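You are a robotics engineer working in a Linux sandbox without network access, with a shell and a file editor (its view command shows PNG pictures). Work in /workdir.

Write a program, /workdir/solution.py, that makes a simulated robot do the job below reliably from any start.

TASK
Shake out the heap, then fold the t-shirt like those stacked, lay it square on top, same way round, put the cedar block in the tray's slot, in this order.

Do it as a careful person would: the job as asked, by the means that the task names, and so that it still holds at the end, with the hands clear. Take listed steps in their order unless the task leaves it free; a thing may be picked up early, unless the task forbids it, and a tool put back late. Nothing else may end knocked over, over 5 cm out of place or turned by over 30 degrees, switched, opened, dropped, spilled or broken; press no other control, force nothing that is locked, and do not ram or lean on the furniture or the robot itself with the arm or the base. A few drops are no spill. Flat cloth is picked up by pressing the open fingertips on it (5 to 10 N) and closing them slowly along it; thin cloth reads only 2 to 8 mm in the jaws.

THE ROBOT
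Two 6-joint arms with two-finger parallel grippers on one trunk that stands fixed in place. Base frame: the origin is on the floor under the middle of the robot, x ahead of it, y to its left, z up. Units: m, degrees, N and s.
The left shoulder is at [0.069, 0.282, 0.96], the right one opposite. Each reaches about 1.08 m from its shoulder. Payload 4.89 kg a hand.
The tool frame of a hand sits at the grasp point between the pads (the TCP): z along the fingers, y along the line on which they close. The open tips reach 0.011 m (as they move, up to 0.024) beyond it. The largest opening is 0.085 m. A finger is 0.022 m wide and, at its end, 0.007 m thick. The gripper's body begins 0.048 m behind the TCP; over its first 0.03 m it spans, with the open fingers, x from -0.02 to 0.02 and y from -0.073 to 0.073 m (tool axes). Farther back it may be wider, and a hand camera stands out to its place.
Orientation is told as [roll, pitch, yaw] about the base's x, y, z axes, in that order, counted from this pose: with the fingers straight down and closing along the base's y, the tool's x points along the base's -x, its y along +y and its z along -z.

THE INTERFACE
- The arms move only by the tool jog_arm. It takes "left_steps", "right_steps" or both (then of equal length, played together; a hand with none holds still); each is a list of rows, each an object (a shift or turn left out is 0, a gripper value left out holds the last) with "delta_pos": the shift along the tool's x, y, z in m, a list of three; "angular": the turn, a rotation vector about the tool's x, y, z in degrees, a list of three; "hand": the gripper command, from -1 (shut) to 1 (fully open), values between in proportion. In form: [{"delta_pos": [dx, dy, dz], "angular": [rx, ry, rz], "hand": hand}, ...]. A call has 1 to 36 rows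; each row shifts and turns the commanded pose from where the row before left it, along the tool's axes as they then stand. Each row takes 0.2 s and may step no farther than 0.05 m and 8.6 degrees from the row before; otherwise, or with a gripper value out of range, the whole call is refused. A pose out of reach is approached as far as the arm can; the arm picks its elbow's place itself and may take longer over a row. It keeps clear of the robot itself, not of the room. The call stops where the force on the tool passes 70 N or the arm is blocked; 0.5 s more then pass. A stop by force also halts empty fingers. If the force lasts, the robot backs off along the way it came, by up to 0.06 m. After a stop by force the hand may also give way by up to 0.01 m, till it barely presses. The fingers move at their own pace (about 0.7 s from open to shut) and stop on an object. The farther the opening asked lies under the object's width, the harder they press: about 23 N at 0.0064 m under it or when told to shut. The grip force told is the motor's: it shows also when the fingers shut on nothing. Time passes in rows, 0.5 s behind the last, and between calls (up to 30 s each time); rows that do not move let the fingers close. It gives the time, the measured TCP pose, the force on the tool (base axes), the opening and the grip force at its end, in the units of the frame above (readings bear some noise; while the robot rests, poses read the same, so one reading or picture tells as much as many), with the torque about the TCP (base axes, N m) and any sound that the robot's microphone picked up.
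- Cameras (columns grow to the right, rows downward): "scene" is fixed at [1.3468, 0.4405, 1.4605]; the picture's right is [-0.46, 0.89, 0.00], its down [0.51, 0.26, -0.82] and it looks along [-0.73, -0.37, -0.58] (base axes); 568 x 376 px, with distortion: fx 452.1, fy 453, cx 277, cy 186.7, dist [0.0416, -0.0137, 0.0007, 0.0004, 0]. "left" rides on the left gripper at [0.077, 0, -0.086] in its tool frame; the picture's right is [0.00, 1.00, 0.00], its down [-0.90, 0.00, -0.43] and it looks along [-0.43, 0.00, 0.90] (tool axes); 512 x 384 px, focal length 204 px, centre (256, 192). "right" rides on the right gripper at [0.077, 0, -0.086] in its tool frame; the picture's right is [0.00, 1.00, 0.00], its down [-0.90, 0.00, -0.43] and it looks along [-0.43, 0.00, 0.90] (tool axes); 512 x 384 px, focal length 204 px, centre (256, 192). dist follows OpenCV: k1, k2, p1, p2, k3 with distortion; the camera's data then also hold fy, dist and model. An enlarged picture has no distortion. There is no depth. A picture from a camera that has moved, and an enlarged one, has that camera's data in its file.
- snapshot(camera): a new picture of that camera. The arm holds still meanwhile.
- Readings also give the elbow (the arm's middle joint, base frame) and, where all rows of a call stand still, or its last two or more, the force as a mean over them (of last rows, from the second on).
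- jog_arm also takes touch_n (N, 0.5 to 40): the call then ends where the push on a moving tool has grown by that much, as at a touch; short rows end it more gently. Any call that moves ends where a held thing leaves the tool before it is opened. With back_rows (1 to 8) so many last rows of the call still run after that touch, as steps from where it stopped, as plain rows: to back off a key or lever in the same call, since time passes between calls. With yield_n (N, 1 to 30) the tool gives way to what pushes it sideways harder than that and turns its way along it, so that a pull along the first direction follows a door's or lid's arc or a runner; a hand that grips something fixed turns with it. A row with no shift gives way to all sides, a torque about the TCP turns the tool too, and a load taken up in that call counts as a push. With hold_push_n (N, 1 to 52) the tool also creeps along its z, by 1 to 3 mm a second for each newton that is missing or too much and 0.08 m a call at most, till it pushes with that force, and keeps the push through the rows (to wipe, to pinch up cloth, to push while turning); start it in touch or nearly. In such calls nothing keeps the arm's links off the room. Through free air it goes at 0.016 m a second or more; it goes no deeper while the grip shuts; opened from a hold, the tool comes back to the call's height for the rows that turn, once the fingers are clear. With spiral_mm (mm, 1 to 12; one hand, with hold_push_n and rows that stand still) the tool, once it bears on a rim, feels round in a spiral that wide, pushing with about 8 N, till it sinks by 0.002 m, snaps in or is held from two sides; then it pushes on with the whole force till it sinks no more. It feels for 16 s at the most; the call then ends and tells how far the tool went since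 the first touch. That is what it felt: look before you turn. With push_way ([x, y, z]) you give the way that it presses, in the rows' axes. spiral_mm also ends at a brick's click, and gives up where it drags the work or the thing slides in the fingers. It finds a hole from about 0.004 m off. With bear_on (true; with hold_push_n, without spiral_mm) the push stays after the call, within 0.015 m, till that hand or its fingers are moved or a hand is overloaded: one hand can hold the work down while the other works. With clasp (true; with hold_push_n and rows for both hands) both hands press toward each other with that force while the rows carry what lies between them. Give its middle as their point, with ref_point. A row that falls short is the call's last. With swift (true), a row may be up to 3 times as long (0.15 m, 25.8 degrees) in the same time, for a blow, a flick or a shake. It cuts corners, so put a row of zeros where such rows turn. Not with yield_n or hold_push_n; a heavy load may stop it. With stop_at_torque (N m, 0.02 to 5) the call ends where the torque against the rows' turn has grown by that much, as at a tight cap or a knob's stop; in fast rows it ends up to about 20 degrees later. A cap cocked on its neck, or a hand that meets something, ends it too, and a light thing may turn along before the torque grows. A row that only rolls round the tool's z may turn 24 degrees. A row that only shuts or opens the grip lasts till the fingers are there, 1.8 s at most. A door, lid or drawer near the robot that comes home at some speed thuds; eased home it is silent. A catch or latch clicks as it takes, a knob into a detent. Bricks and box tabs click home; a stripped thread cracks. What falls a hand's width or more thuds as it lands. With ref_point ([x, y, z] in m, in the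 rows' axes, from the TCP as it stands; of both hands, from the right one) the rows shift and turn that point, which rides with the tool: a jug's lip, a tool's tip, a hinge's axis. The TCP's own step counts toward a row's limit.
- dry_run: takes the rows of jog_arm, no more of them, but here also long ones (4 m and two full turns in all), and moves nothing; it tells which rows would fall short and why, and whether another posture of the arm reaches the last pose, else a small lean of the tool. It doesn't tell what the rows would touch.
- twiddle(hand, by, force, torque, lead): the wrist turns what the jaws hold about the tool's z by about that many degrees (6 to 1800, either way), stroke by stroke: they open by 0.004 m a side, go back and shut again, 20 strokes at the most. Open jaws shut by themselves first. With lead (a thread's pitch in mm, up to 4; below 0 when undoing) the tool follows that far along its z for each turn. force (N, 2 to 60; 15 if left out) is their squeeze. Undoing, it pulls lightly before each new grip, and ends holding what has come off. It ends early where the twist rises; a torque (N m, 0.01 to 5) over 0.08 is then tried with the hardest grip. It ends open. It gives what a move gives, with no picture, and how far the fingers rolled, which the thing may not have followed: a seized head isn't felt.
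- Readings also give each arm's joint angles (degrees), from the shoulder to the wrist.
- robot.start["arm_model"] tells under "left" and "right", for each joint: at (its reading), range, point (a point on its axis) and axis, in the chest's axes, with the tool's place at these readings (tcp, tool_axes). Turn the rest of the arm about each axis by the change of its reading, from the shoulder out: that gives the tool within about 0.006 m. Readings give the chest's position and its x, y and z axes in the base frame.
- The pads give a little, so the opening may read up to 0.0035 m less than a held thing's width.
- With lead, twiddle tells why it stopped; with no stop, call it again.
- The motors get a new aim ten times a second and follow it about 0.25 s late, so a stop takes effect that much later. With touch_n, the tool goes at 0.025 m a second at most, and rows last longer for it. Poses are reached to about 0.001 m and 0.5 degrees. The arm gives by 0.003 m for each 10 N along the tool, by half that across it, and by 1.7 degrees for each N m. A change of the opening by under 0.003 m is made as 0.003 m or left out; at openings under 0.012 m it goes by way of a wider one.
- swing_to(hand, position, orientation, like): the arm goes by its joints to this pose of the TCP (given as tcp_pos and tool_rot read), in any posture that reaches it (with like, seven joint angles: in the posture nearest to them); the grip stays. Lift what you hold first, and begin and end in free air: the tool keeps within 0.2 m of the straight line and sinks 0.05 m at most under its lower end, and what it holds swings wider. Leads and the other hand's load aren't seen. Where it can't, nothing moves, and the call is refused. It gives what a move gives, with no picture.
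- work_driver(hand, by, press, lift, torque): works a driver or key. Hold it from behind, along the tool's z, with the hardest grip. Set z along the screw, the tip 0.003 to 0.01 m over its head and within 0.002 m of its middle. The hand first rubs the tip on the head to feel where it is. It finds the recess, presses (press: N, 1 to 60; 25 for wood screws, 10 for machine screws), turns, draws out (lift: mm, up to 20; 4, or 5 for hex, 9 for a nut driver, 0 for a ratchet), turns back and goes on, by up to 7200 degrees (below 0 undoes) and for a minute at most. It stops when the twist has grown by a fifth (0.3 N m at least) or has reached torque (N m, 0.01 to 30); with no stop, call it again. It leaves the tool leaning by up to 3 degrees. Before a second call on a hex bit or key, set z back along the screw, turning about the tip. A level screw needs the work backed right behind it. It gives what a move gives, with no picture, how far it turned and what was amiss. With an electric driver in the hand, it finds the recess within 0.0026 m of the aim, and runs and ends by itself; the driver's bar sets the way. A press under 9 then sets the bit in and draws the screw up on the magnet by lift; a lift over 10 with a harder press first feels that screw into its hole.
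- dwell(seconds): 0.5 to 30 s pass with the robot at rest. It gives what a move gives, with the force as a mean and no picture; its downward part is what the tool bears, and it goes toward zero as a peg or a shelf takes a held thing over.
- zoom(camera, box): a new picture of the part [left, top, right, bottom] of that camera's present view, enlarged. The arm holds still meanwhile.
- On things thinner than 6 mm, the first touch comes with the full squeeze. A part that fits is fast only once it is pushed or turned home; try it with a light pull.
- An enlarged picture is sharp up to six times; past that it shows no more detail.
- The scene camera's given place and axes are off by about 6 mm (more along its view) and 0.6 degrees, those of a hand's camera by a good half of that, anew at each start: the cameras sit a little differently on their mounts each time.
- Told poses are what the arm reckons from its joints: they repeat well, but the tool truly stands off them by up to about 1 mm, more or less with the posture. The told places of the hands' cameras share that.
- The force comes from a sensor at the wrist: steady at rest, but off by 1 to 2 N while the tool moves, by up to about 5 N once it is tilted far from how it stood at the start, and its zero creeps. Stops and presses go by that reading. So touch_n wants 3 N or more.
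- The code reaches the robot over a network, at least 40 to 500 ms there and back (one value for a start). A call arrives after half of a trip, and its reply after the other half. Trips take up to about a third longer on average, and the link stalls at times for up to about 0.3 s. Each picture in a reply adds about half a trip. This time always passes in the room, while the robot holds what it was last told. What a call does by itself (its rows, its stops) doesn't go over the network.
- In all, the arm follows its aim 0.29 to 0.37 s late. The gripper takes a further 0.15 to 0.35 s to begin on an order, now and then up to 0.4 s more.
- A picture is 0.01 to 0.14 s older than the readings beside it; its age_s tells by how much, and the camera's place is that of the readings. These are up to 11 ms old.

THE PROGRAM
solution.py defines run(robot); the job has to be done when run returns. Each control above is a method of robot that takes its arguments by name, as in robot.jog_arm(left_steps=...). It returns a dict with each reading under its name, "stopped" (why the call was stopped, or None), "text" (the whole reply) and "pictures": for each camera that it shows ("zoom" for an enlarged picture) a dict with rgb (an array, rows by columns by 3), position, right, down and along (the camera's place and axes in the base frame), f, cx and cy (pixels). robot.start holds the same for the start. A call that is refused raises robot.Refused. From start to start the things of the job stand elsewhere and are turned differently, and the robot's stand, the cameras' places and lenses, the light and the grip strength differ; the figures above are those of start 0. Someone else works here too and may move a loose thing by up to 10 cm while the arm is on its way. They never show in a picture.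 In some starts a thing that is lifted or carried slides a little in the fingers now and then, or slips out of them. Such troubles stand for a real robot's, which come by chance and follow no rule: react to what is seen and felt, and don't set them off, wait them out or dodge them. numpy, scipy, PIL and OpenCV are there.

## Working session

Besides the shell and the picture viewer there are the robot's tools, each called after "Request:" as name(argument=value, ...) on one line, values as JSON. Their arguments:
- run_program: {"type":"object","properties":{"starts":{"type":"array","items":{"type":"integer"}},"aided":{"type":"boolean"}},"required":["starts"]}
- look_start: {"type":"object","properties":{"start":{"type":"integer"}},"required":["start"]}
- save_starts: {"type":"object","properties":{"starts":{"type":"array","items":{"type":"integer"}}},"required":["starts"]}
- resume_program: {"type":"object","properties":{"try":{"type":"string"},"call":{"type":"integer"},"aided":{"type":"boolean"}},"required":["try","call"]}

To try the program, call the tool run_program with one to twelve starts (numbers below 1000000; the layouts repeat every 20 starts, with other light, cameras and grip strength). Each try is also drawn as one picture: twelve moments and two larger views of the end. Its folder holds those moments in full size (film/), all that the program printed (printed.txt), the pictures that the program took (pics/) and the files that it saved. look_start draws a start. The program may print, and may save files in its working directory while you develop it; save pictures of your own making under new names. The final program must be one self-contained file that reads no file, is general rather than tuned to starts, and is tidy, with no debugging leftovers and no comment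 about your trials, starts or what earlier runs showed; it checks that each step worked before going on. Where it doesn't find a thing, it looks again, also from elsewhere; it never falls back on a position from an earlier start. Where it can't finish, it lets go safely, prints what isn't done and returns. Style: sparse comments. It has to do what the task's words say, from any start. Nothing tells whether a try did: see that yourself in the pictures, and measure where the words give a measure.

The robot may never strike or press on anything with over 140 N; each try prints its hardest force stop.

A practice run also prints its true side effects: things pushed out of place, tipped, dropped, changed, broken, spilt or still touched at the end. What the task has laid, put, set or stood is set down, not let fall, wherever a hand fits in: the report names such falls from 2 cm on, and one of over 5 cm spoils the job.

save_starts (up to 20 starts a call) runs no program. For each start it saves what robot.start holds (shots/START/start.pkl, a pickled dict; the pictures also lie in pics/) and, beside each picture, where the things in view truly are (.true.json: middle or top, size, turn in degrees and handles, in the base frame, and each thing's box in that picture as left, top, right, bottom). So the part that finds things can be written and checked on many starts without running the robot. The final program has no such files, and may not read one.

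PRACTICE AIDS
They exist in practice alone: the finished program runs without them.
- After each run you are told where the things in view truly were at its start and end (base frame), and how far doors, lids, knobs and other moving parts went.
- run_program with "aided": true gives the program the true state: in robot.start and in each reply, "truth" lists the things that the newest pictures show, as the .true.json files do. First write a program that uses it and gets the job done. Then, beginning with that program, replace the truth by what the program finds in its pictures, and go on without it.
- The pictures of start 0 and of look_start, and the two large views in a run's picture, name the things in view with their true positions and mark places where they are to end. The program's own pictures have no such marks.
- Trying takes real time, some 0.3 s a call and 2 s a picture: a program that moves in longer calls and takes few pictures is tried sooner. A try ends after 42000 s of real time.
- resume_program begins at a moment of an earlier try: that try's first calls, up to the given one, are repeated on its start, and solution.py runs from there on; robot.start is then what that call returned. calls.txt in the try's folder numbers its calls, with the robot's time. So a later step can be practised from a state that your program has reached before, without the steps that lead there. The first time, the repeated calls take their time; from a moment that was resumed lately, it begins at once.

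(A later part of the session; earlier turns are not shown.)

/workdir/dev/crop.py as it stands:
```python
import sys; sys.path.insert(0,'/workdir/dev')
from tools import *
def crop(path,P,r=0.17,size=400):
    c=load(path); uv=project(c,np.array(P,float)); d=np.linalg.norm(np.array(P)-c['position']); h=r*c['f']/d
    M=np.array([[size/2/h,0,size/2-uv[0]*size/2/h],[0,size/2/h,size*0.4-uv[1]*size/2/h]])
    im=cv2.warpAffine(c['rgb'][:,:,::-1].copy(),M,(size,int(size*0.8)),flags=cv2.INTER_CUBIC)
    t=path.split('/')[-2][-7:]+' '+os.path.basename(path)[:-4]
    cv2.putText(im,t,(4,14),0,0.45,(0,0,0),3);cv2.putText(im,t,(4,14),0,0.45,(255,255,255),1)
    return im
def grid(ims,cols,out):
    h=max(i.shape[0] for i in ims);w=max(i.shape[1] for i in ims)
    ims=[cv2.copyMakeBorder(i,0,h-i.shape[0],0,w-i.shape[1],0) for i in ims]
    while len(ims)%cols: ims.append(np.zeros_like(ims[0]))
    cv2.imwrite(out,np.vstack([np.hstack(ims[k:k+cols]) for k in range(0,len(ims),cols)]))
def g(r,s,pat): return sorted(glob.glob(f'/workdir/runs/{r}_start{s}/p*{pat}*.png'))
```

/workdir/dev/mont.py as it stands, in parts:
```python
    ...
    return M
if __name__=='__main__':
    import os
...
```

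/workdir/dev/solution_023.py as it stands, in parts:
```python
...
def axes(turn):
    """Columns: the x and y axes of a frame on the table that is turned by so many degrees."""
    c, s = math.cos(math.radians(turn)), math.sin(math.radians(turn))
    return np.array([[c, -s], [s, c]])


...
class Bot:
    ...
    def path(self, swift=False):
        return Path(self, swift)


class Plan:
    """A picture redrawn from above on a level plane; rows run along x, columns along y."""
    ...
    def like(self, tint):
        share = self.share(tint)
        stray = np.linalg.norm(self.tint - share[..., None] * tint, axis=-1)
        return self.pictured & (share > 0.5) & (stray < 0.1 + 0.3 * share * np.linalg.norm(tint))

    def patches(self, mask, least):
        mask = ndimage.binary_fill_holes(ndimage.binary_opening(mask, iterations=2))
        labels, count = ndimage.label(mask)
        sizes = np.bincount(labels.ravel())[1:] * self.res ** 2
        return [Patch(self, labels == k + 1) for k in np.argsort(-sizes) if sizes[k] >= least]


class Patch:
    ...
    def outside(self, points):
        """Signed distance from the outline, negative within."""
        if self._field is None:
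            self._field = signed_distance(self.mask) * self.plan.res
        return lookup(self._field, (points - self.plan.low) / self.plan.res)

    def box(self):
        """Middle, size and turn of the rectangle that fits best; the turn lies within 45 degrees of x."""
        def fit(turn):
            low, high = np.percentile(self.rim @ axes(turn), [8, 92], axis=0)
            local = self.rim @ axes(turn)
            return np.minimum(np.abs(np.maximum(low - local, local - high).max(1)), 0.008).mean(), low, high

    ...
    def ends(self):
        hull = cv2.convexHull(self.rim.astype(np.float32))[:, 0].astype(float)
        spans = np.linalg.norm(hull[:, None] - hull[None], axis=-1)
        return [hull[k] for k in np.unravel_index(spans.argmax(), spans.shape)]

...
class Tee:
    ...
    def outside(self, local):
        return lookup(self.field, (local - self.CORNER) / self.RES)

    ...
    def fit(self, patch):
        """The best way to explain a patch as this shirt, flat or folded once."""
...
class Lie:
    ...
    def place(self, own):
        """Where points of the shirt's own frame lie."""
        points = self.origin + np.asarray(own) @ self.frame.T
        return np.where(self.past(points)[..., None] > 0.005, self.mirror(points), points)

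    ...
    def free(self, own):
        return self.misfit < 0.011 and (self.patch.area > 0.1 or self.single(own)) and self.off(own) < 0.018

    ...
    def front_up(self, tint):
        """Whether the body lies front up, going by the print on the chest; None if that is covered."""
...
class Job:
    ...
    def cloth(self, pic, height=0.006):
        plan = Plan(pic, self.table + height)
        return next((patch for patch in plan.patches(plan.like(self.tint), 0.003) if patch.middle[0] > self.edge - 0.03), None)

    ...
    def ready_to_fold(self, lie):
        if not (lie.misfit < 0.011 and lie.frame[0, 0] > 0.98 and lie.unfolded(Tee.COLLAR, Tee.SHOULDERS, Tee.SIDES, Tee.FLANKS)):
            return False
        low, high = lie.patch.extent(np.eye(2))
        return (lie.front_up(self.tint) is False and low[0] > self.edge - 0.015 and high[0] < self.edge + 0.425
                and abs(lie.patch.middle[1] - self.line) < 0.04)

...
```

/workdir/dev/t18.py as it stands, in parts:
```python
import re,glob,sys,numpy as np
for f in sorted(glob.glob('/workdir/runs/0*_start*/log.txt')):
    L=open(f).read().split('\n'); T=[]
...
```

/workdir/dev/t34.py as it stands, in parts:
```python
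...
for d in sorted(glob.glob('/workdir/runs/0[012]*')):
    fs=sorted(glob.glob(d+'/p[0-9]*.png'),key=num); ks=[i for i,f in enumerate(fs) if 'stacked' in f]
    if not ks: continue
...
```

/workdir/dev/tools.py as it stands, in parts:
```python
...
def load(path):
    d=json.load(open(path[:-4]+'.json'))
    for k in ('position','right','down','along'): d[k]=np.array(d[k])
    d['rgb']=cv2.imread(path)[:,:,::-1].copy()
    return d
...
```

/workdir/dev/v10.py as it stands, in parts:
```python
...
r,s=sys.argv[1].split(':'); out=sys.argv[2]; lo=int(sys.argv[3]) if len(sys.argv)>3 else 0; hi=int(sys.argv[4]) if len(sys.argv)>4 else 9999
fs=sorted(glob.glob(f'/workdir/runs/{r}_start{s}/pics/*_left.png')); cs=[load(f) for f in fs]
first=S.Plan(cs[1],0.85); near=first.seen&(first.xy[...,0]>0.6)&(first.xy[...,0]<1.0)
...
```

View /workdir/dev/a.png

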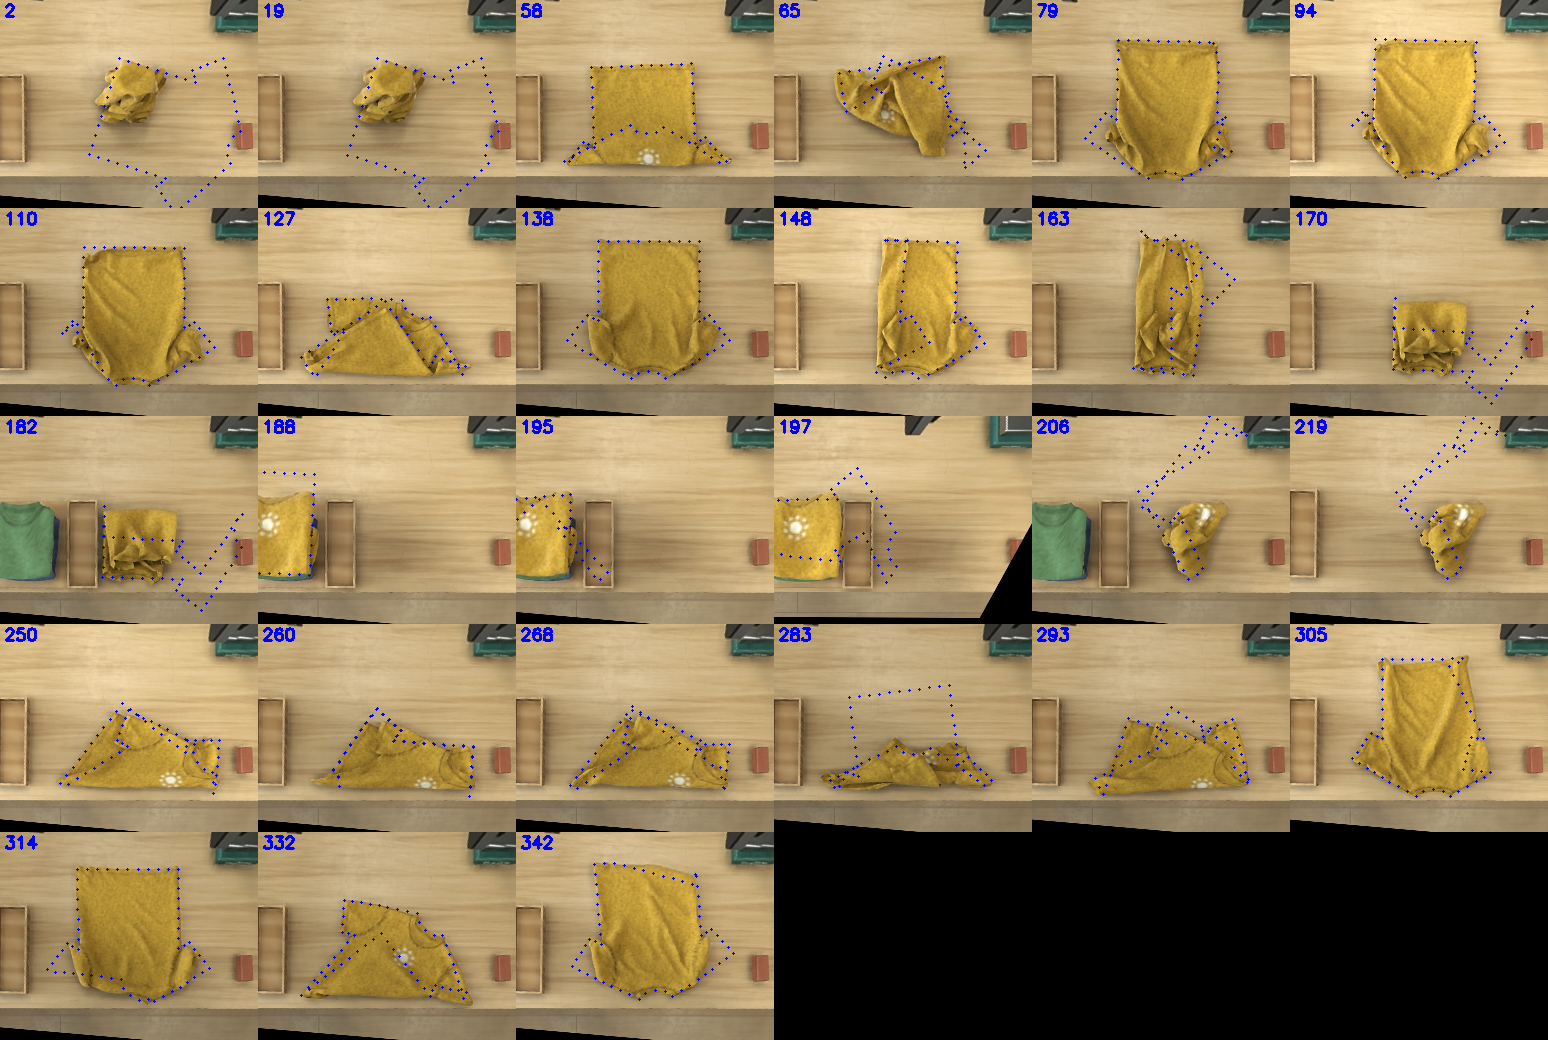

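View /workdir/dev/b.png

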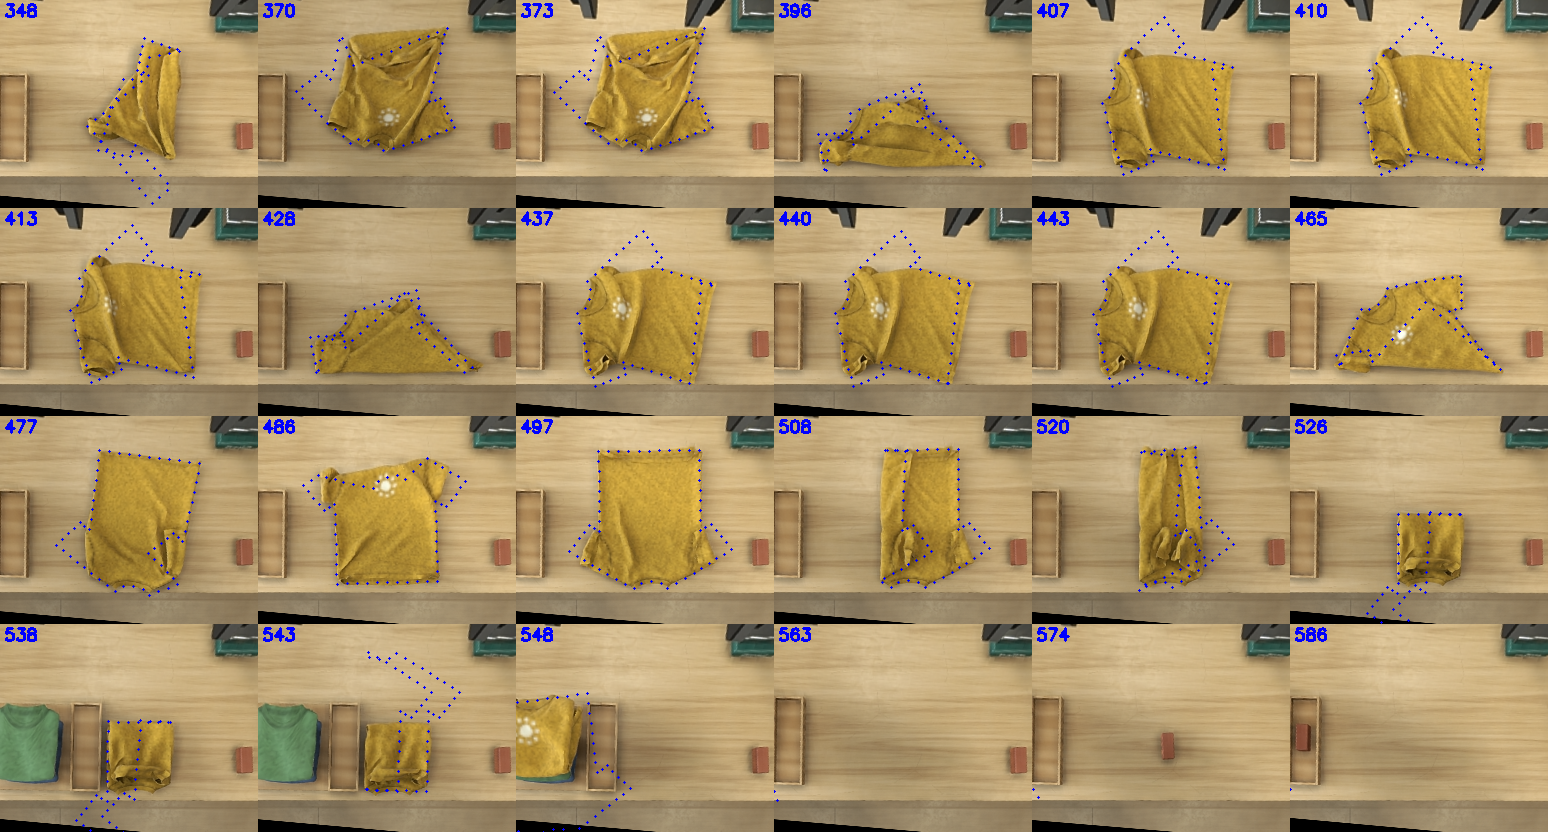

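```bash
cd /workdir/dev && cat devlog.py && sed -n 1,60p ../runs/021_start1032/log.txt | cut -c1-220
```

```text
import pickle, time, json, os, sys
CAP = 11000; T0 = time.monotonic()
class DevBot(Bot):
    def __init__(self, robot):
        super().__init__(robot)
        self.n = 0; self.k = 0; self.real = 0; self.f = open('log.txt', 'a'); self.truth = robot.start.get('truth')
    def log(self, *a):
        f = lambda x: np.round(x, 3).tolist() if isinstance(x, (np.ndarray, float, np.floating)) else tuple(map(f, x)) if isinstance(x, tuple) else x
        print(*map(f, a), file=self.f); self.f.flush()
    def call(self, name, **args):
        t = time.time()
        if self.real > CAP: print('cap'); sys.stdout.flush(); os._exit(0)
        r = super().call(name, **args); self.n += 1; self.real += time.time() - t
        if r.get('truth'): self.truth = r['truth']
        if name == 'dry_run': self.log('#%d dry' % self.n, r['text'][:200].replace('\n', ' / '), [k for k in r if k not in ('text', 'stopped', 'pictures')][:3] if self.n < 25 else '')
        elif name not in ('snapshot', 'zoom'):
            s = self.state
            n = max(len(args.get('left_steps', [])), len(args.get('right_steps', [])))
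            self.log('#%d %s n=%d t=%.1f real=%.0f' % (self.n, name, n, s['clock'], time.time() - t), (r.get('stopped') or '')[:60], {k: v for k, v in args.items() if 'steps' not in k} or '',
                     *['| %s %s %s F%s g%.4f' % (h[0], np.round(s[h + '_tcp_pos'], 3).tolist(), np.round(s[h + '_tool_rot']).astype(int).tolist(), s[h + '_force'], s[h + '_finger_gap']) for h in HANDS if h + '_steps' in args or name != 'jog_arm'])
            for line in r['text'].split('\n'):
                if line and not line.startswith(('left_', 'right_', 'clock', 'chest')) and 'joints allow' not in line and 'as much as was asked' not in line: self.log('     !', line[:200])
            t = self.shirt()
            if t and r.get('truth') and t['own_corners'] != getattr(self, 'was', 0): self.was = t['own_corners']; self.log('     T', t['own_corners'], t['neck'], t['lies_open'], t['top_z'])
        return r
    def shirt(self):
        for t in self.truth or []:
            if 'lies_open' in t: return t
    def thing(self, name):
        for t in self.truth or []:
            if name in t['name']: return t
    def keep(self, pic, tag):
        self.k += 1
        name = 'p%02d_%s' % (self.k, tag)
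        cv2.imwrite(name + '.png', pic['rgb'][:, :, ::-1])
        d = {k: (v.tolist() if isinstance(v, np.ndarray) else v) for k, v in pic.items() if k != 'rgb'}
        d['truth'] = self.shirt(); d['state'] = {k: v for k, v in self.state.items() if k.startswith(('left_', 'right_'))}
        json.dump(d, open(name + '.json', 'w'))
        self.log('   #%d pic' % self.n, name)
        return pic
    def picture(self, camera):
        return self.snap(camera, 'look')
    def snap(self, cam, tag):
        return self.keep(self.call('snapshot', camera=cam)['pictures'][cam], tag + '_' + cam)
    def zoom(self, cam, box, tag):
        return self.keep(self.call('zoom', camera=cam, box=box)['pictures']['zoom'], tag + '_z' + cam)

def start_no(robot):
    xs = [1.3468, 1.322, 1.2621, 0.9779, 0.7984, 0.854, 1.6986, 1.2011, 1.3075, 1.0863, 0.8162, 0.7302, 1.3605, 0.8358, 1.1151, 1.2305, 0.7973, 1.0562, 1.1271, 1.3938]
    return int(np.argmin(np.abs(np.array(xs) - robot.start['pictures']['scene']['position'][0])))
#1 jog_arm n=3 t=1.7 real=9  {'swift': True} | l [0.72, 0.12, 1.25] [0, -5, -5] F[-0.1, 0.3, -0.5] g0.0852 | r [0.6, -0.25, 1.18] [0, -10, 20] F[-0.4, 0.3, -0.3] g0.0852
   #2 pic p01_look_left
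   #3 pic p02_look_right
#4 jog_arm n=6 t=4.6 real=12  {'swift': True} | l [0.654, -0.002, 0.89] [0, 0, 0] F[0.1, -0.1, 0.4] g0.0201
#5 jog_arm n=11 t=6.4 real=10 stopped in row 6 (left hand): the force on the tool changed  {'touch_n': 4} | l [0.654, -0.001, 0.874] [0, 0, 0] F[0.2, 0.0, 0.9] g0.0201
#6 jog_arm n=2 t=7.6 real=7   | l [0.654, -0.001, 0.954] [0, 0, 0] F[0.3, 0.1, -0.9] g0.0201
#7 jog_arm n=6 t=10.6 real=15  {'swift': True} | l [0.758, 0.463, 1.151] [0, 0, 0] F[0.2, -0.1, 0.1] g0.0852
   #8 pic p03_look_left
#9 jog_arm n=4 t=14.3 real=17  {'swift': True} | l [0.742, 0.521, 0.994] [0, 0, 0] F[0.7, 0.0, 0.0] g0.0201
#10 jog_arm n=21 t=17.6 real=19 stopped in row 13 (left hand): the force on the tool changed {'touch_n': 4} | l [0.743, 0.52, 0.942] [0, 0, 0] F[0.2, -0.1, -0.4] g0.0201
#11 jog_arm n=2 t=18.8 real=10   | l [0.742, 0.52, 1.023] [0, 0, 0] F[0.0, 0.3, -0.3] g0.0201
#12 jog_arm n=2 t=20.7 real=9  {'swift': True} | l [0.763, 0.47, 1.15] [0, 0, 0] F[0.4, -0.1, -0.2] g0.0852
   #13 pic p04_look_left
survey 0.85 0.604 [0.0, -0.5870000123977661] [-0.4090000092983246, -0.024000000208616257] ([0.743, 0.52], 3.5) 0.919 [0.194, 0.178] ([0.756, 0.373], 3.5)
#14 jog_arm n=4 t=23.7 real=13  {'swift': True} | l [0.72, 0.121, 1.248] [0, -5, -5] F[0.0, -0.3, 0.2] g0.0852 | r [0.6, -0.25, 1.18] [0, -10, 20] F[-0.2, 0.2, 0.3] g0.0852
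   #15 pic p05_look_left
   #16 pic p06_look_left
   #17 pic p07_state_zleft
STATE misfit 32.582 area 0.021 flat True origin [0.709, 0.186] d [-0.033, -0.999] front True sh False hem False off [0.094, 0.303, 0.227, 0.276] False
#18 jog_arm n=8 t=28.2 real=118  {'swift': True} | l [0.768, 0.157, 0.882] [0, -15, -55] F[0.5, 0.4, 0.2] g0.0453 | r [0.867, 0.014, 0.884] [0, -20, 96] F[-0.1, 0.9, 1.2] g0.0453
#19 jog_arm n=9 t=48.6 real=1557   | l [0.768, 0.158, 0.877] [0, -15, -55] F[0.3, 0.4, 2.7] g0.0069 | r [0.867, 0.013, 0.88] [0, -20, 96] F[-1.5, 1.0, 5.7] g0.0036
#20 jog_arm n=16 t=52.6 real=215  {'swift': True} | l [0.774, 0.151, 1.256] [46, -7, -97] F[0.4, 0.4, 0.7] g0.0063 | r [0.773, -0.01, 1.254] [-45, -7, 97] F[-1.3, 1.0, 0.9] g0.0036
   #21 pic p08_lifted_scene
#22 jog_arm n=30 t=57.0 real=195 stopped in row 18 (left hand): the force on the tool changed {'touch_n': 3} | l [0.773, 0.226, 1.256] [46, -7, -97] F[0.4, -0.7, 0.9] g0.0063 | r [0.774, -0.085, 1.253] [-45, -7, 97] F[-1
#23 jog_arm n=10 t=59.8 real=111  {'swift': True} | l [0.773, 0.221, 1.256] [45, -7, -97] F[0.9, -0.5, 0.0] g0.0063 | r [0.774, -0.08, 1.254] [-46, -7, 97] F[-1.3, 1.9, 0.6] g0.0036
   #24 pic p09_hang_scene
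#25 jog_arm n=13 t=63.5 real=152  {'swift': True} | l [0.642, 0.201, 0.893] [31, -9, -95] F[0.5, -0.3, 0.7] g0.0063 | r [0.642, -0.101, 0.892] [-31, -9, 95] F[-0.9, 1.7, 0.6] g0.0033
#26 jog_arm n=10 t=67.0 real=61  {'swift': True} | l [0.723, 0.118, 1.249] [0, -5, -5] F[0.0, 0.7, -0.8] g0.0852 | r [0.6, -0.249, 1.181] [0, -10, 20] F[0.0, -0.1, 0.4] g0.0852
   #27 pic p10_look_left
   #28 pic p11_look_left
   #29 pic p12_state_zleft
STATE misfit 21.519 area 0.044 flat False origin [0.503, -0.173] d [0.476, 0.879] front True sh False hem False off [0.089, 0.019, 0.036, 0.093] False
#30 jog_arm n=9 t=70.8 real=25  {'swift': True} | l [0.549, 0.35, 1.179] [0, 0, 0] F[0.1, 0.0, -0.7] g0.0852 | r [0.694, -0.091, 0.88] [0, 0, 30] F[0.1, 0.3, 1.1] g0.0453
#31 jog_arm n=9 t=79.1 real=333   | r [0.695, -0.09, 0.88] [0, 0, 30] F[-1.5, 1.0, 11.7] g0.0069
#32 jog_arm n=31 t=86.1 real=262  {'swift': True} | l [0.551, 0.35, 1.18] [0, 0, 0] F[0.4, -0.2, 0.3] g0.0852 | r [0.779, -0.182, 0.904] [0, -20, 89] F[-0.5, 0.8, 0.2] g0.0045
#33 jog_arm n=3 t=87.7 real=54  {'swift': True} | l [0.724, 0.17, 1.209] [0, 0, 0] F[0.5, 0.2, -0.1] g0.0852
   #34 pic p13_look_left
#35 jog_arm n=8 t=90.4 real=81  {'swift': True} | l [0.782, 0.143, 0.882] [0, -15, -92] F[0.7, 0.8, -0.1] g0.0399
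#36 jog_arm n=9 t=108.3 real=679   | l [0.783, 0.144, 0.876] [0, -15, -92] F[-0.5, 1.4, 4.6] g0.0051
#37 jog_arm n=5 t=111.1 real=96   | r [0.778, -0.182, 1.004] [0, -19, 90] F[-0.8, 1.0, -0.5] g0.0852
#38 jog_arm n=36 t=119.2 real=201  {'swift': True} | l [0.776, 0.244, 0.938] [1, -24, -82] F[0.7, 0.3, -0.5] g0.0033 | r [0.551, -0.35, 1.18] [0, 0, 0] F[0.4, 0.2, 0.6] g0.0852
#39 jog_arm n=1 t=120.2 real=32  {'swift': True} | l [0.78, 0.28, 0.908] [0, -20, -90] F[0.6, -0.5, 0.1] g0.0033 | r [0.551, -0.35, 1.18] [0, 0, 0] F[0.3, 0.3, -0.3] g0.0852
#40 jog_arm n=4 t=122.1 real=61  {'swift': True} | r [0.724, -0.07, 1.21] [0, -5, 0] F[0.2, 0.1, 0.3] g0.0852
   #41 pic p14_look_right
#42 jog_arm n=8 t=124.8 real=79  {'swift': True} | r [0.684, -0.139, 0.88] [0, -15, 76] F[-0.1, 0.9, 0.7] g0.0399
#43 jog_arm n=9 t=133.5 real=265   | r [0.685, -0.139, 0.877] [0, -15, 76] F[0.5, -0.6, 7.0] g0.0048
#44 jog_arm n=7 t=136.0 real=69  {'swift': True} | l [0.774, 0.278, 1.257] [46, -7, -97] F[0.4, -0.3, 0.1] g0.0033 | r [0.773, -0.136, 1.254] [-45, -7, 97] F[-1.6, 1.0, 0.3] g0.0048
   #45 pic p15_lifted_scene
#46 jog_arm n=5 t=138.1 real=53  {'touch_n': 3} | l [0.774, 0.3, 1.257] [45, -7, -97] F[0.0, -1.1, 0.0] g0.0033 | r [0.774, -0.158, 1.254] [-45, -7, 97] F[-1.1, 2.4, 1.2] g0.0048
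#47 jog_arm n=10 t=140.9 real=81  {'swift': True} | l [0.774, 0.295, 1.257] [45, -7, -97] F[0.8, -0.5, 0.4] g0.0033 | r [0.774, -0.153, 1.254] [-45, -7, 97] F[-1.0, 1.5, 0.7] g0.0048
   #48 pic p16_hang_scene
#49 jog_arm n=13 t=144.8 real=106  {'swift': True} | l [0.643, 0.274, 0.892] [31, -9, -95] F[0.4, 0.1, 0.3] g0.0033 | r [0.642, -0.174, 0.893] [-30, -9, 95] F[-1.0, 1.0, 0.1] g0.0045
#50 jog_arm n=10 t=148.3 real=42  {'swift': True} | l [0.72, 0.12, 1.25] [0, -5, -5] F[0.0, -0.7, -0.3] g0.0849 | r [0.6, -0.25, 1.18] [0, -10, 20] F[0.3, 0.4, -0.3] g0.0852
   #51 pic p17_look_left
   #52 pic p18_look_left
   #53 pic p19_state_zleft
STATE misfit 18.8 area 0.046 flat False origin [0.492, 0.2] d [0.648, -0.762] front True sh False hem False off [0.082, 0.009, 0.011, 0.061] False
#54 jog_arm n=8 t=151.7 real=18  {'swift': True} | l [0.653, 0.265, 0.881] [0, -15, -54] F[0.0, 0.2, 0.4] g0.0447 | r [0.866, -0.032, 0.883] [0, -15, 96] F[0.0, 0.5, 0.5] g0.0453
#55 jog_arm n=9 t=169.6 real=563   | l [0.653, 0.266, 0.876] [0, -15, -54] F[-0.2, -0.7, 2.9] g0.0039 | r [0.865, -0.033, 0.88] [0, -15, 96] F[-1.4, 0.3, 7.3] g0.0072
#56 jog_arm n=16 t=173.6 real=163  {'swift': True} | l [0.774, 0.247, 1.256] [45, -7, -97] F[0.3, -0.3, 0.0] g0.0039 | r [0.772, -0.107, 1.253] [-46, -7, 97] F[-1.3, 1.6, 0.4] g0.0039
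```

```bash
cd /workdir/dev && sed -n 68,112p ../runs/024_start3313/calls.txt | tr '\n' ';'; echo; ls ../runs/024_start3313/pics | sed -n 20,60p | tr '\n' ' '; echo; cat replay.py; cat ../runs/021_start1032/printed.txt
```

```text
68 191.5 s jog_arm;69 193.9 s jog_arm;70 196.4 s jog_arm;71 199.1 s jog_arm;72 199.4 s snapshot;73 199.8 s snapshot;74 203.9 s jog_arm;75 207.3 s jog_arm;76 209.6 s jog_arm;77 211.3 s jog_arm;78 214.0 s jog_arm;79 217.2 s jog_arm;80 218.9 s jog_arm;81 221.6 s jog_arm;82 224.0 s jog_arm;83 227.2 s jog_arm;84 229.7 s jog_arm;85 230.0 s snapshot;86 230.4 s snapshot;87 234.6 s jog_arm;88 244.9 s jog_arm;89 252.2 s jog_arm;90 253.8 s jog_arm;91 254.1 s snapshot;92 256.9 s jog_arm;93 264.8 s jog_arm;94 268.0 s jog_arm;95 270.5 s jog_arm;96 274.3 s jog_arm;97 277.8 s jog_arm;98 282.2 s jog_arm;99 282.5 s snapshot;100 282.9 s snapshot;101 286.4 s jog_arm;102 289.1 s jog_arm;103 292.5 s jog_arm;104 294.5 s jog_arm;105 298.3 s jog_arm;106 303.1 s jog_arm;107 307.3 s jog_arm;108 307.6 s snapshot;109 307.9 s snapshot;110 308.6 s snapshot;111 309.1 s dry_run;112 309.4 s dry_run;
035_right.png 045_left.json 045_left.png 057_left.json 057_left.png 058_left.json 058_left.png 065_left.json 065_left.png 078_left.json 078_left.png 079_left.json 079_left.png 093_left.json 093_left.png 094_left.json 094_left.png 109_left.json 109_left.png 110_left.json 110_left.png 116_left.json 116_left.png 126_left.json 126_left.png 127_left.json 127_left.png 136_left.json 136_left.png 137_left.json 137_left.png 138_left.json 138_left.png 146_left.json 146_left.png 148_left.json 148_left.png 156_right.json 156_right.png 158_right.json 158_right.png 
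"""Replays a logged try's pictures with other exposure: python replay.py solution.py variant r:N ..."""
import os,sys,re,io,contextlib; os.makedirs('/tmp/fk',exist_ok=True); os.chdir('/tmp/fk')
from fake import *
np.set_printoptions(precision=3,suppress=True,linewidth=200)
S=loadsol(sys.argv[1]); variant=sys.argv[2]
class Desync(BaseException): pass
def events(d):
    out=[]
    for l in open(d+'log.txt'):
        m=re.match(r'\s*#\d+ pic (\S+)',l)
        if m: out.append(('pic',m.group(1)))
        elif re.match(r'#\d+ jog_arm',l):
            hs={'left' if h=='l' else 'right':(eval(p),eval(r),eval(F),float(g)) for h,p,r,F,g in re.findall(r'\| ([lr]) (\[.*?\]) (\[.*?\]) F(\[.*?\]) g(-?[\d.]+)',l)}
            out.append(('jog','stopped' in l,hs))
        elif re.match(r'#\d+ dry',l): out.append(('dry',l))
    return out
def level(pic):
    P=np.array([(x,y,0.85) for x in np.arange(0.62,0.68,0.005) for y in np.arange(-0.2,0.3,0.005)])
    uv=project(pic,P).astype(int); uv=uv[(uv[:,0]>0)&(uv[:,0]<512)&(uv[:,1]>0)&(uv[:,1]<384)]
    return np.median(pic['rgb'][uv[:,1],uv[:,0]],0)
TARGET={'same':None,'glare':(312,242,160),'white':(275,245,205),'warm':(275,205,135),'dark':(135,108,76),'cool':(170,160,135)}[variant]
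LEV=np.linspace((0.964,-0.225,1.264),(1.12,-0.24,1.03),12)
def lever(h,p,Q):
    j=S.joints(h,p,Q); balls=np.vstack([S.bulk(h,p,Q)+(0,0,0,0.012),[np.r_[j[3],0.085],np.r_[j[4],0.085]]])
    d=np.linalg.norm(balls[:,None,:3]-LEV,axis=-1).min(1)-balls[:,3]
    return round(float(d.min()),3),int(d.argmin()),p.round(2).tolist()
class R(S.Bot):
    def __init__(s,d):
        s.d=d; s.ev=events(d); s.i=0; s.state=json.load(open(d+'p01_look_left.json'))['state']; s.out=[]; s.robot=None; s.last={}; s.rep=0
        s.state['left_tcp_pos']=[0.53,0.3,1.16]
        s.gain={h:np.array(TARGET)/level(load(d+f)) if TARGET else np.ones(3) for h,f in (('left','p01_look_left.png'),('right','p02_look_right.png'))}
    def log(s,*a):
        f = lambda x: np.round(np.asarray(x,float), 3).tolist() if isinstance(x, (np.ndarray, float, np.floating)) else tuple(map(f, x)) if isinstance(x, tuple) else x
        if a[0]=='STATE misfit': a=('STATE',a[1],a[3],a[11],a[13],a[15],a[-1])
        if a[0]=='STACKED': a=(a[0],a[7])
        if a[0]=='TRAY': a=a[:2]+a[3:]
        print(*map(f,a))
    def nextpic(s,tag):
        js=[j for j in range(s.i,len(s.ev)) if s.ev[j][0]=='pic']
        for j in js[:4]:
            if tag in s.ev[j][1]:
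                s.i=j+1; s.last[tag]=s.ev[j][1]; s.rep=0; return s.ev[j][1]
            if 'look' not in s.ev[j][1] or 'look' in tag: break
        s.rep+=1
        if 'look' in tag and s.rep<3 and js: return s.last[tag]
        raise Desync('wanted %s, log has %s'%(tag,js and s.ev[js[0]][1]))
    def picture(s,cam):
        p=load(s.d+s.nextpic('look_'+cam)+'.png'); p['rgb']=np.clip(p['rgb']*s.gain[cam],0,255).astype(np.uint8); return p
    def snap(s,cam,tag): s.nextpic(tag)
    def zoom(s,cam,box,tag): s.nextpic(tag)
    def call(s,name,**k):
        if name=='dry_run':
            if s.i<len(s.ev) and s.ev[s.i][0]=='dry': s.i+=1; return {'text':s.ev[s.i-1][1]}
            return {'text':''}
        while s.i<len(s.ev) and s.ev[s.i][0]=='dry': s.i+=1
        e=('jog',False,{})
        if s.i<len(s.ev) and s.ev[s.i][0]=='jog': e=s.ev[s.i]; s.i+=1
        for h in S.HANDS:
            p,Q=s.pos(h),s.rot(h)
            near=[]
            for r in k.get(h+'_steps',[]):
                for _ in range(3):
                    near.append(lever(h,p+Q@r['delta_pos']*(_+1)/3,Q@Rot.from_rotvec(np.array(r['angular'])*(_+1)/3,degrees=True).as_matrix()))
                p=p+Q@r['delta_pos']; Q=Q@Rot.from_rotvec(r['angular'],degrees=True).as_matrix()
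            if near and min(near)[0]<0.06:
                import traceback; print('LEVER',h,min(near),[f.name for f in traceback.extract_stack()[-5:-2]])
            if h in e[2]:
                s.state[h+'_force'],s.state[h+'_finger_gap']=e[2][h][2:]
                if e[1]: p=np.array(e[2][h][0])
            s.state[h+'_tcp_pos']=p.tolist(); s.state[h+'_tool_rot']=Rot.from_matrix(Q@R0).as_euler('xyz',degrees=True).tolist()
        return {'stopped':e[1]}
_p=S.postures
def post(routes,yaws,least_lean=0,room=0.02):
    r=_p(routes,yaws,least_lean,room)
    if 'right' in r and routes['right'][0][0]>0.85: R=r['right']; print('POSTURE',np.round(routes['right'][0][:2],2).tolist(),'want',round(yaws['right']),'yaw',round(S.heading(R[:,1])-90),'lean',round(np.degrees(np.arcsin(-R[2,0]))))
    return r
S.postures=post
_fs,_fb=S.find_slot,S.find_block
def fs(*a):
    r=_fs(*a); print('  slot',r[0],r[1],round(r[2],2)); return r
def fb(plan):
    r=_fb(plan); print('  block',r and (np.round(r[0],3).tolist(),float(r[1]))); return r
S.find_slot,S.find_block=fs,fb
for a in sys.argv[3:]:
    r,n=a.split(':'); b=R(f'/workdir/runs/{r}_start{n}/'); S.DevBot=lambda robot:b; S.Bot=lambda robot:b
    buf=io.StringIO()
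    with contextlib.redirect_stdout(buf):
        try: S.run(None)
        except Desync as e: print('DESYNC',e)
    os.makedirs('/tmp/rp',exist_ok=True); open(f'/tmp/rp/{r}_{n}_{variant}_{os.path.basename(sys.argv[1])[:-3]}.txt','w').write(buf.getvalue())
    print(a,variant,buf.getvalue().strip().split('\n')[-1][:150])
Gripping again: a hand got no good hold of the cloth
Gripping again: a hand got no good hold of the cloth
Starting over with the t-shirt: a hand got no good hold of the cloth
Spreading the t-shirt again: a point is out of reach
cap
```

```bash
cd /workdir/dev && cat > t35.py <<'EOF'
import glob,re,numpy as np
rows=[]
for d in sorted(glob.glob('/workdir/runs/01[4-7]*')+glob.glob('/workdir/runs/02[12]*')):
    try: L=[l for l in open(d+'/log.txt') if re.match(r'#\d+ jog_arm',l)]
    except: continue
    tab=[float(l.split()[1]) for l in open(d+'/log.txt') if l.startswith('survey')]
    P=[{h:(eval(p),eval(r),eval(F),float(g)) for h,p,r,F,g in re.findall(r'\| ([lr]) (\[.*?\]) (\[.*?\]) F(\[.*?\]) g(-?[\d.]+)',l)} for l in L]
    for i in range(1,len(L)):
        if ' n=9 ' in L[i] and 'swift' not in L[i]:
            for h,(p,r,F,g) in P[i].items():
                if h in P[i-1] and P[i-1][h][3]>0.025 and g<0.02 and p[2]<0.9:
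                    a=P[i-1][h]; t=float(re.search(r't=([\d.]+)',L[i]).group(1))
                    rows.append((d[-13:],L[i].split()[0],t,h,p,r,a[2][2],F[2],round(a[3],3),g,tab[0],round(a[0][2]-p[2],3)))
miss=[r for r in rows if r[9]<=0.001]
print(len(rows),len(miss))
for r in miss: print(r)
A=np.array([(r[4][0],abs(r[5][1]),r[6],r[7],r[9],r[2]) for r in rows])
for lo,hi in ((0.6,0.7),(0.7,0.8),(0.8,0.9),(0.9,0.94),(0.94,1.1)):
    m=(A[:,0]>lo)&(A[:,0]<=hi); print(lo,hi,m.sum(),'arrive',np.percentile(A[m,2],[5,50,95]).round(1),'after',np.percentile(A[m,3],[5,50,95]).round(1),'gap',np.percentile(A[m,4],[5,50,95]).round(4),'miss',(A[m,4]<=0.001).sum())
print(sorted(set(r[10] for r in rows)))
EOF
python3 t35.py
```

```text
761 12
('s/016_start35', '#102', 167.1, 'l', [0.766, 0.097, 0.878], [0, -25, -91], 0.2, 8.8, 0.064, 0.0, 0.85, 0.002)
('s/016_start35', '#102', 167.1, 'r', [0.764, -0.007, 0.88], [-1, -25, 89], 0.8, 12.1, 0.064, 0.0008, 0.85, 0.0)
('s/017_start25', '#52', 122.2, 'r', [0.936, -0.092, 0.879], [0, -30, 76], 3.5, 2.4, 0.034, 0.0, 0.849, 0.0)
('s/017_start25', '#60', 135.7, 'r', [0.941, -0.089, 0.88], [0, -35, 80], 3.8, 2.9, 0.034, 0.0, 0.849, 0.001)
('s/017_start25', '#158', 342.2, 'r', [0.95, -0.084, 0.879], [0, -25, 18], 3.0, 2.5, 0.032, 0.0, 0.849, 0.001)
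('s/017_start30', '#68', 183.6, 'l', [0.663, -0.049, 0.881], [0, -10, 0], 2.0, 7.8, 0.034, 0.0, 0.851, 0.002)
('s/017_start30', '#87', 214.6, 'l', [0.662, -0.049, 0.879], [0, -10, 0], 0.7, 7.5, 0.034, 0.0, 0.851, 0.003)
('021_start1032', '#107', 251.4, 'r', [0.953, 0.042, 0.884], [0, -40, 46], 2.3, 7.9, 0.041, 0.0, 0.85, 0.001)
('021_start1032', '#112', 261.0, 'r', [0.951, 0.045, 0.884], [0, -40, 46], 5.7, 7.3, 0.041, 0.0003, 0.85, -0.001)
('021_start1032', '#117', 270.6, 'r', [0.946, 0.04, 0.882], [0, -40, 61], 5.7, 6.1, 0.041, 0.0, 0.85, 0.0)
('022_start1042', '#170', 352.7, 'r', [0.942, -0.076, 0.878], [0, -30, 72], 1.7, 4.8, 0.034, 0.0, 0.85, 0.004)
('022_start1042', '#173', 360.1, 'r', [0.933, -0.075, 0.878], [0, -30, 72], 1.7, 7.6, 0.045, 0.0, 0.85, 0.002)
0.6 0.7 115 arrive [-0.4  0.5  1.8] after [2.2 5.9 9.5] gap [0.002  0.0036 0.0068] miss 2
0.7 0.8 221 arrive [-0.5  1.   3.8] after [ 2.5  7.1 14.1] gap [0.0025 0.0057 0.0081] miss 2
0.8 0.9 178 arrive [-0.5  0.5  1.7] after [2.6 5.6 8.5] gap [0.0021 0.0032 0.0065] miss 0
0.9 0.94 37 arrive [-0.5  0.9  2.3] after [2.4 6.1 9. ] gap [0.0015 0.0028 0.0063] miss 2
0.94 1.1 210 arrive [-1.3  0.4  2.6] after [2.3 5.1 8.3] gap [0.0019 0.0029 0.0054] miss 6
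[0.849, 0.85, 0.851]
```

```bash
cd /workdir/dev && cat > t36.py <<'EOF'
from crop import *
import sys, importlib.util, pickle
from multiprocessing import Pool
sp=importlib.util.spec_from_file_location('S','/workdir/dev/solution_023.py'); S=importlib.util.module_from_spec(sp); sys.modules['S']=S; sp.loader.exec_module(S)
def one(d):
    fs=sorted(glob.glob(d+'/pics/*_left.png')); n=[int(os.path.basename(f)[:3]) for f in fs]
    if len(fs)<5: return []
    cs=[load(f) for f in fs]
    try:
        first=S.Plan(cs[1],0.85); near=first.seen&(first.xy[...,0]>0.6)&(first.xy[...,0]<1.0)
        th=first.patches(near&(np.linalg.norm(first.tint,axis=-1)>0.3),0.012); heap=min(th[:3],key=lambda t:abs(t.middle[1]))
    except Exception: return []
    job=S.Job(None); job.tint=heap.tint; out=[]; last=None
    for i,(f,c) in enumerate(zip(fs,cs)):
        if c['position'][2]<1.3 or i==0 or n[i]-n[i-1]>2 or cs[i-1]['position'][2]<1.3: continue
        p=job.cloth(c)
        if p is None or p.area<0.04 or p.middle[1]>0.25: continue
        key=(p.area,*p.middle)
        if last and abs(key[0]-last[0])<0.001 and math.dist(key[1:],last[1:])<0.002: continue
        last=key; out.append((f,heap.tint))
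    return out
import math
if __name__=='__main__':
    ds=[d for r in ('013','014','016','017','021','022','023','024') for d in sorted(glob.glob(f'/workdir/runs/{r}_*'))]
    R=sum(Pool(4).map(one,ds),[]); print(len(R)); pickle.dump(R,open('/tmp/states.pkl','wb'))
EOF
nproc; time python3 t36.py
cat > t37.py <<'EOF'
from crop import *
import sys, importlib.util
sp=importlib.util.spec_from_file_location('s','/workdir/dev/solution_023.py'); S=importlib.util.module_from_spec(sp); sp.loader.exec_module(S)
for d in sorted(glob.glob('/workdir/runs/02[1-4]_*')):
    fs=sorted(glob.glob(d+'/pics/*_left.png')); cs=[load(f) for f in fs]
    ks=[i for i in range(2,len(cs)) if abs(cs[i]['position'][1]-cs[i-1]['position'][1]-0.26)<0.025 and cs[i]['position'][2]<1.27 and cs[i-1]['position'][2]<1.27 and cs[i]['position'][1]>0.5]
    first=S.Plan(cs[1],0.85); near=first.seen&(first.xy[...,0]>0.6)&(first.xy[...,0]<1.0)
    th=first.patches(near&(np.linalg.norm(first.tint,axis=-1)>0.3),0.012); heap=min(th[:3],key=lambda t:abs(t.middle[1])); pile=next(t for t in th if t is not heap)
    for k in ks:
        k-=1
        j=max(i for i in range(k) if cs[i]['position'][2]<1.27 and cs[i]['position'][1]>0.25)
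        pb=S.Plan(cs[j],0.912); b=pb.patches(pb.like(pile.tint),0.015)[0]
        pa=S.Plan(cs[k],0.932); t=pa.patches(pa.like(heap.tint),0.01)[0]
        o=[]
        for p in (t,b):
            mb,sb,tb=b.box(); rim=(p.rim-mb)@S.axes(tb); lo,hi=np.percentile(rim,[12,88],axis=0)
            cor=np.array([(lo[0],lo[1]),(lo[0],hi[1]),(hi[0],lo[1]),(hi[0],hi[1])])
            o+=['fill %.3f'%(p.area/(hi-lo).prod()),'corner',np.round(1000*p.outside(mb+cor@S.axes(tb).T)).astype(int)]
        print(d[-13:],*o)
EOF
python3 t37.py
```

```text
2
184
real	0m15.826s
user	0m26.917s
sys	0m1.694s
Traceback (most recent call last):
  File "/workdir/dev/t37.py", line 7, in <module>
    first=S.Plan(cs[1],0.85); near=first.seen&(first.xy[...,0]>0.6)&(first.xy[...,0]<1.0)
                 ~~^^^
IndexError: list index out of range
```

```bash
cd /workdir/dev && for d in ../runs/02[1-4]_*; do echo -n "$(basename $d):$(ls $d/pics 2>/dev/null| wc -l) "; done; echo; sed -i "s|^    ks=\[i for|    if len(cs)<5: continue\n    ks=[i for|" t37.py && python3 t37.py
```

```text
021_start1006:0 021_start1009:0 021_start1010:0 021_start1018:0 021_start1021:0 021_start1022:0 021_start1025:0 021_start1029:0 021_start1030:0 021_start1032:0 021_start1037:0 021_start1040:0 022_start1041:206 022_start1042:212 022_start1043:368 022_start1044:202 022_start1045:184 022_start1046:208 023_start2000:82 023_start2001:80 023_start2002:90 023_start2003:78 023_start2004:80 023_start2005:80 023_start2006:80 023_start2007:82 023_start2008:80 023_start2009:82 023_start2010:80 023_start2011:82 024_start2012:80 024_start2013:86 024_start2014:74 024_start2015:118 024_start2016:76 024_start2017:74 024_start2018:80 024_start2019:136 024_start3100:80 024_start3207:88 024_start3313:264 024_start3418:82 
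022_start1041 fill 1.000 corner [13  9 12  7] fill 1.002 corner [10 10 12 15]
022_start1041 fill 0.991 corner [ 9  7 17 15] fill 0.999 corner [10 10 12 15]
022_start1042 fill 0.984 corner [13 15 21  9] fill 1.000 corner [ 9 10 12 13]
022_start1042 fill 1.005 corner [ 5 13 15  7] fill 1.002 corner [ 9  9 12 14]
022_start1043 fill 1.010 corner [ 5  7  3 15] fill 0.992 corner [10 12 13 14]
022_start1044 fill 1.003 corner [16 11 11  9] fill 0.999 corner [10 10 12 13]
022_start1045 fill 1.028 corner [10  5  1  5] fill 1.003 corner [ 9 10 12 15]
022_start1046 fill 1.003 corner [ 8 13 16  7] fill 1.001 corner [ 9 11 12 13]
023_start2000 fill 1.007 corner [ 9 12 12  7] fill 0.994 corner [ 9 12 13 13]
023_start2001 fill 1.000 corner [ 6 10  9  6] fill 0.998 corner [ 9 10 12 13]
023_start2002 fill 0.996 corner [23  9 16  9] fill 0.996 corner [10 12 12 13]
023_start2003 fill 0.995 corner [ 7 19 13  5] fill 0.998 corner [10  9 12 12]
023_start2004 fill 1.003 corner [ 7 14 16 12] fill 0.997 corner [10 12 12 13]
023_start2005 fill 1.006 corner [ 7  7 10 15] fill 0.996 corner [10  9 13 15]
023_start2006 fill 0.999 corner [ 9 15 15 13] fill 0.998 corner [10 10 13 13]
023_start2007 fill 1.008 corner [ 6  8 10  9] fill 1.002 corner [ 9 10 12 13]
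023_start2008 fill 0.996 corner [ 3 12 10  3] fill 0.995 corner [10 12 13 13]
023_start2009 fill 1.019 corner [ 5  9 16  7] fill 0.991 corner [12 11 14 13]
023_start2010 fill 1.039 corner [7 6 5 2] fill 0.995 corner [10 12 12 13]
023_start2011 fill 0.992 corner [14 13  2 15] fill 0.997 corner [10 12 13 15]
024_start2012 fill 1.023 corner [6 5 3 9] fill 0.999 corner [12 12 12 15]
024_start2013 fill 0.987 corner [15 16 16  3] fill 0.992 corner [12 12 12 13]
024_start2014 fill 1.015 corner [11  8  7 10] fill 0.998 corner [10 10 13 13]
024_start2015 fill 0.980 corner [ 9 11  8 31] fill 0.998 corner [ 9 10 12 13]
024_start2016 fill 1.010 corner [ 9  9 11  8] fill 0.995 corner [10 12 12 14]
024_start2017 fill 1.004 corner [ 7 10  9  5] fill 0.997 corner [10 10 12 13]
024_start2018 fill 1.002 corner [ 9  9 12  7] fill 0.993 corner [10 12 13 13]
024_start2019 fill 1.013 corner [ 7  6  6 12] fill 1.001 corner [10  9 12 15]
024_start3100 fill 1.005 corner [ 6 12 22 12] fill 0.991 corner [12 12 12 13]
024_start3207 fill 1.000 corner [15  7  7  7] fill 1.001 corner [10 10 10 12]
024_start3313 fill 1.013 corner [ 9 12 10 16] fill 1.000 corner [10 11 12 13]
024_start3313 fill 0.992 corner [17 17 13  5] fill 0.996 corner [ 9 12 13 15]
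024_start3418 fill 1.003 corner [13  7  8 16] fill 0.993 corner [10 10 13 13]
```

```bash
cd /workdir/dev && cat > t38.py <<'EOF'
from crop import *
import sys, importlib.util, pickle
from multiprocessing import Pool
sp=importlib.util.spec_from_file_location('S','/workdir/dev/solution_023.py'); S=importlib.util.module_from_spec(sp); sys.modules['S']=S; sp.loader.exec_module(S)
def num(f): return int(os.path.basename(f).split('_')[0][1:])
R=pickle.load(open('/tmp/states.pkl','rb')); have={f.split('/')[3] for f,_ in R}
for d in sorted(glob.glob('/workdir/runs/0*')):
    if d.split('/')[3] in have or int(d.split('/')[3][:3])<8: continue
    fs=sorted(glob.glob(d+'/p[0-9]*.png'),key=num)
    ks=[i for i,f in enumerate(fs) if 'state_z' in f and 'look_left' in fs[i-1]]
    if not ks: continue
    try:
        first=S.Plan(load(fs[ks[0]-1]),0.85); near=first.seen&(first.xy[...,0]>0.6)&(first.xy[...,0]<1.0)
        th=first.patches(near&(np.linalg.norm(first.tint,axis=-1)>0.3),0.012); heap=min(th[:3],key=lambda t:abs(t.middle[1]))
    except Exception: continue
    job=S.Job(None); job.tint=heap.tint
    for k in ks:
        p=job.cloth(load(fs[k-1]))
        if p is not None and p.area>0.04: R.append((fs[k-1],heap.tint))
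print(len(R)); pickle.dump(R,open('/tmp/states2.pkl','wb'))
EOF
python3 t38.py
cat > t39.py <<'EOF'
from crop import *
import sys, importlib.util, pickle, math
from multiprocessing import Pool
sp=importlib.util.spec_from_file_location('S',sys.argv[1]); S=importlib.util.module_from_spec(sp); sys.modules['S']=S; sp.loader.exec_module(S)
job=S.Job(None); T=S.Tee
def one(a):
    f,tint=a; job.tint=tint; p=job.cloth(load(f)); lie=job.tee.fit(p)
    act='ready' if job.ready_to_fold(lie) else 'hem' if lie.free(T.HEM) else 'sh' if lie.free(T.SHOULDERS) else 'ends' if math.dist(*p.ends())>0.42 else 'one'
    return f,act,lie.front_up(tint),lie.misfit,lie.place(job.tee.rim),lie.place(T.HEM),lie.place(T.SHOULDERS)
if __name__=='__main__':
    R=Pool(2).map(one,pickle.load(open('/tmp/states2.pkl','rb'))); pickle.dump(R,open(sys.argv[2],'wb'))
    from collections import Counter; print(Counter(r[1] for r in R))
EOF
time OMP_NUM_THREADS=1 python3 t39.py /workdir/dev/solution_023.py /tmp/old.pkl
```

```text
415
Counter({'hem': 152, 'ready': 112, 'one': 66, 'ends': 57, 'sh': 28})
real	1m45.191s
user	3m20.330s
sys	0m4.508s
```

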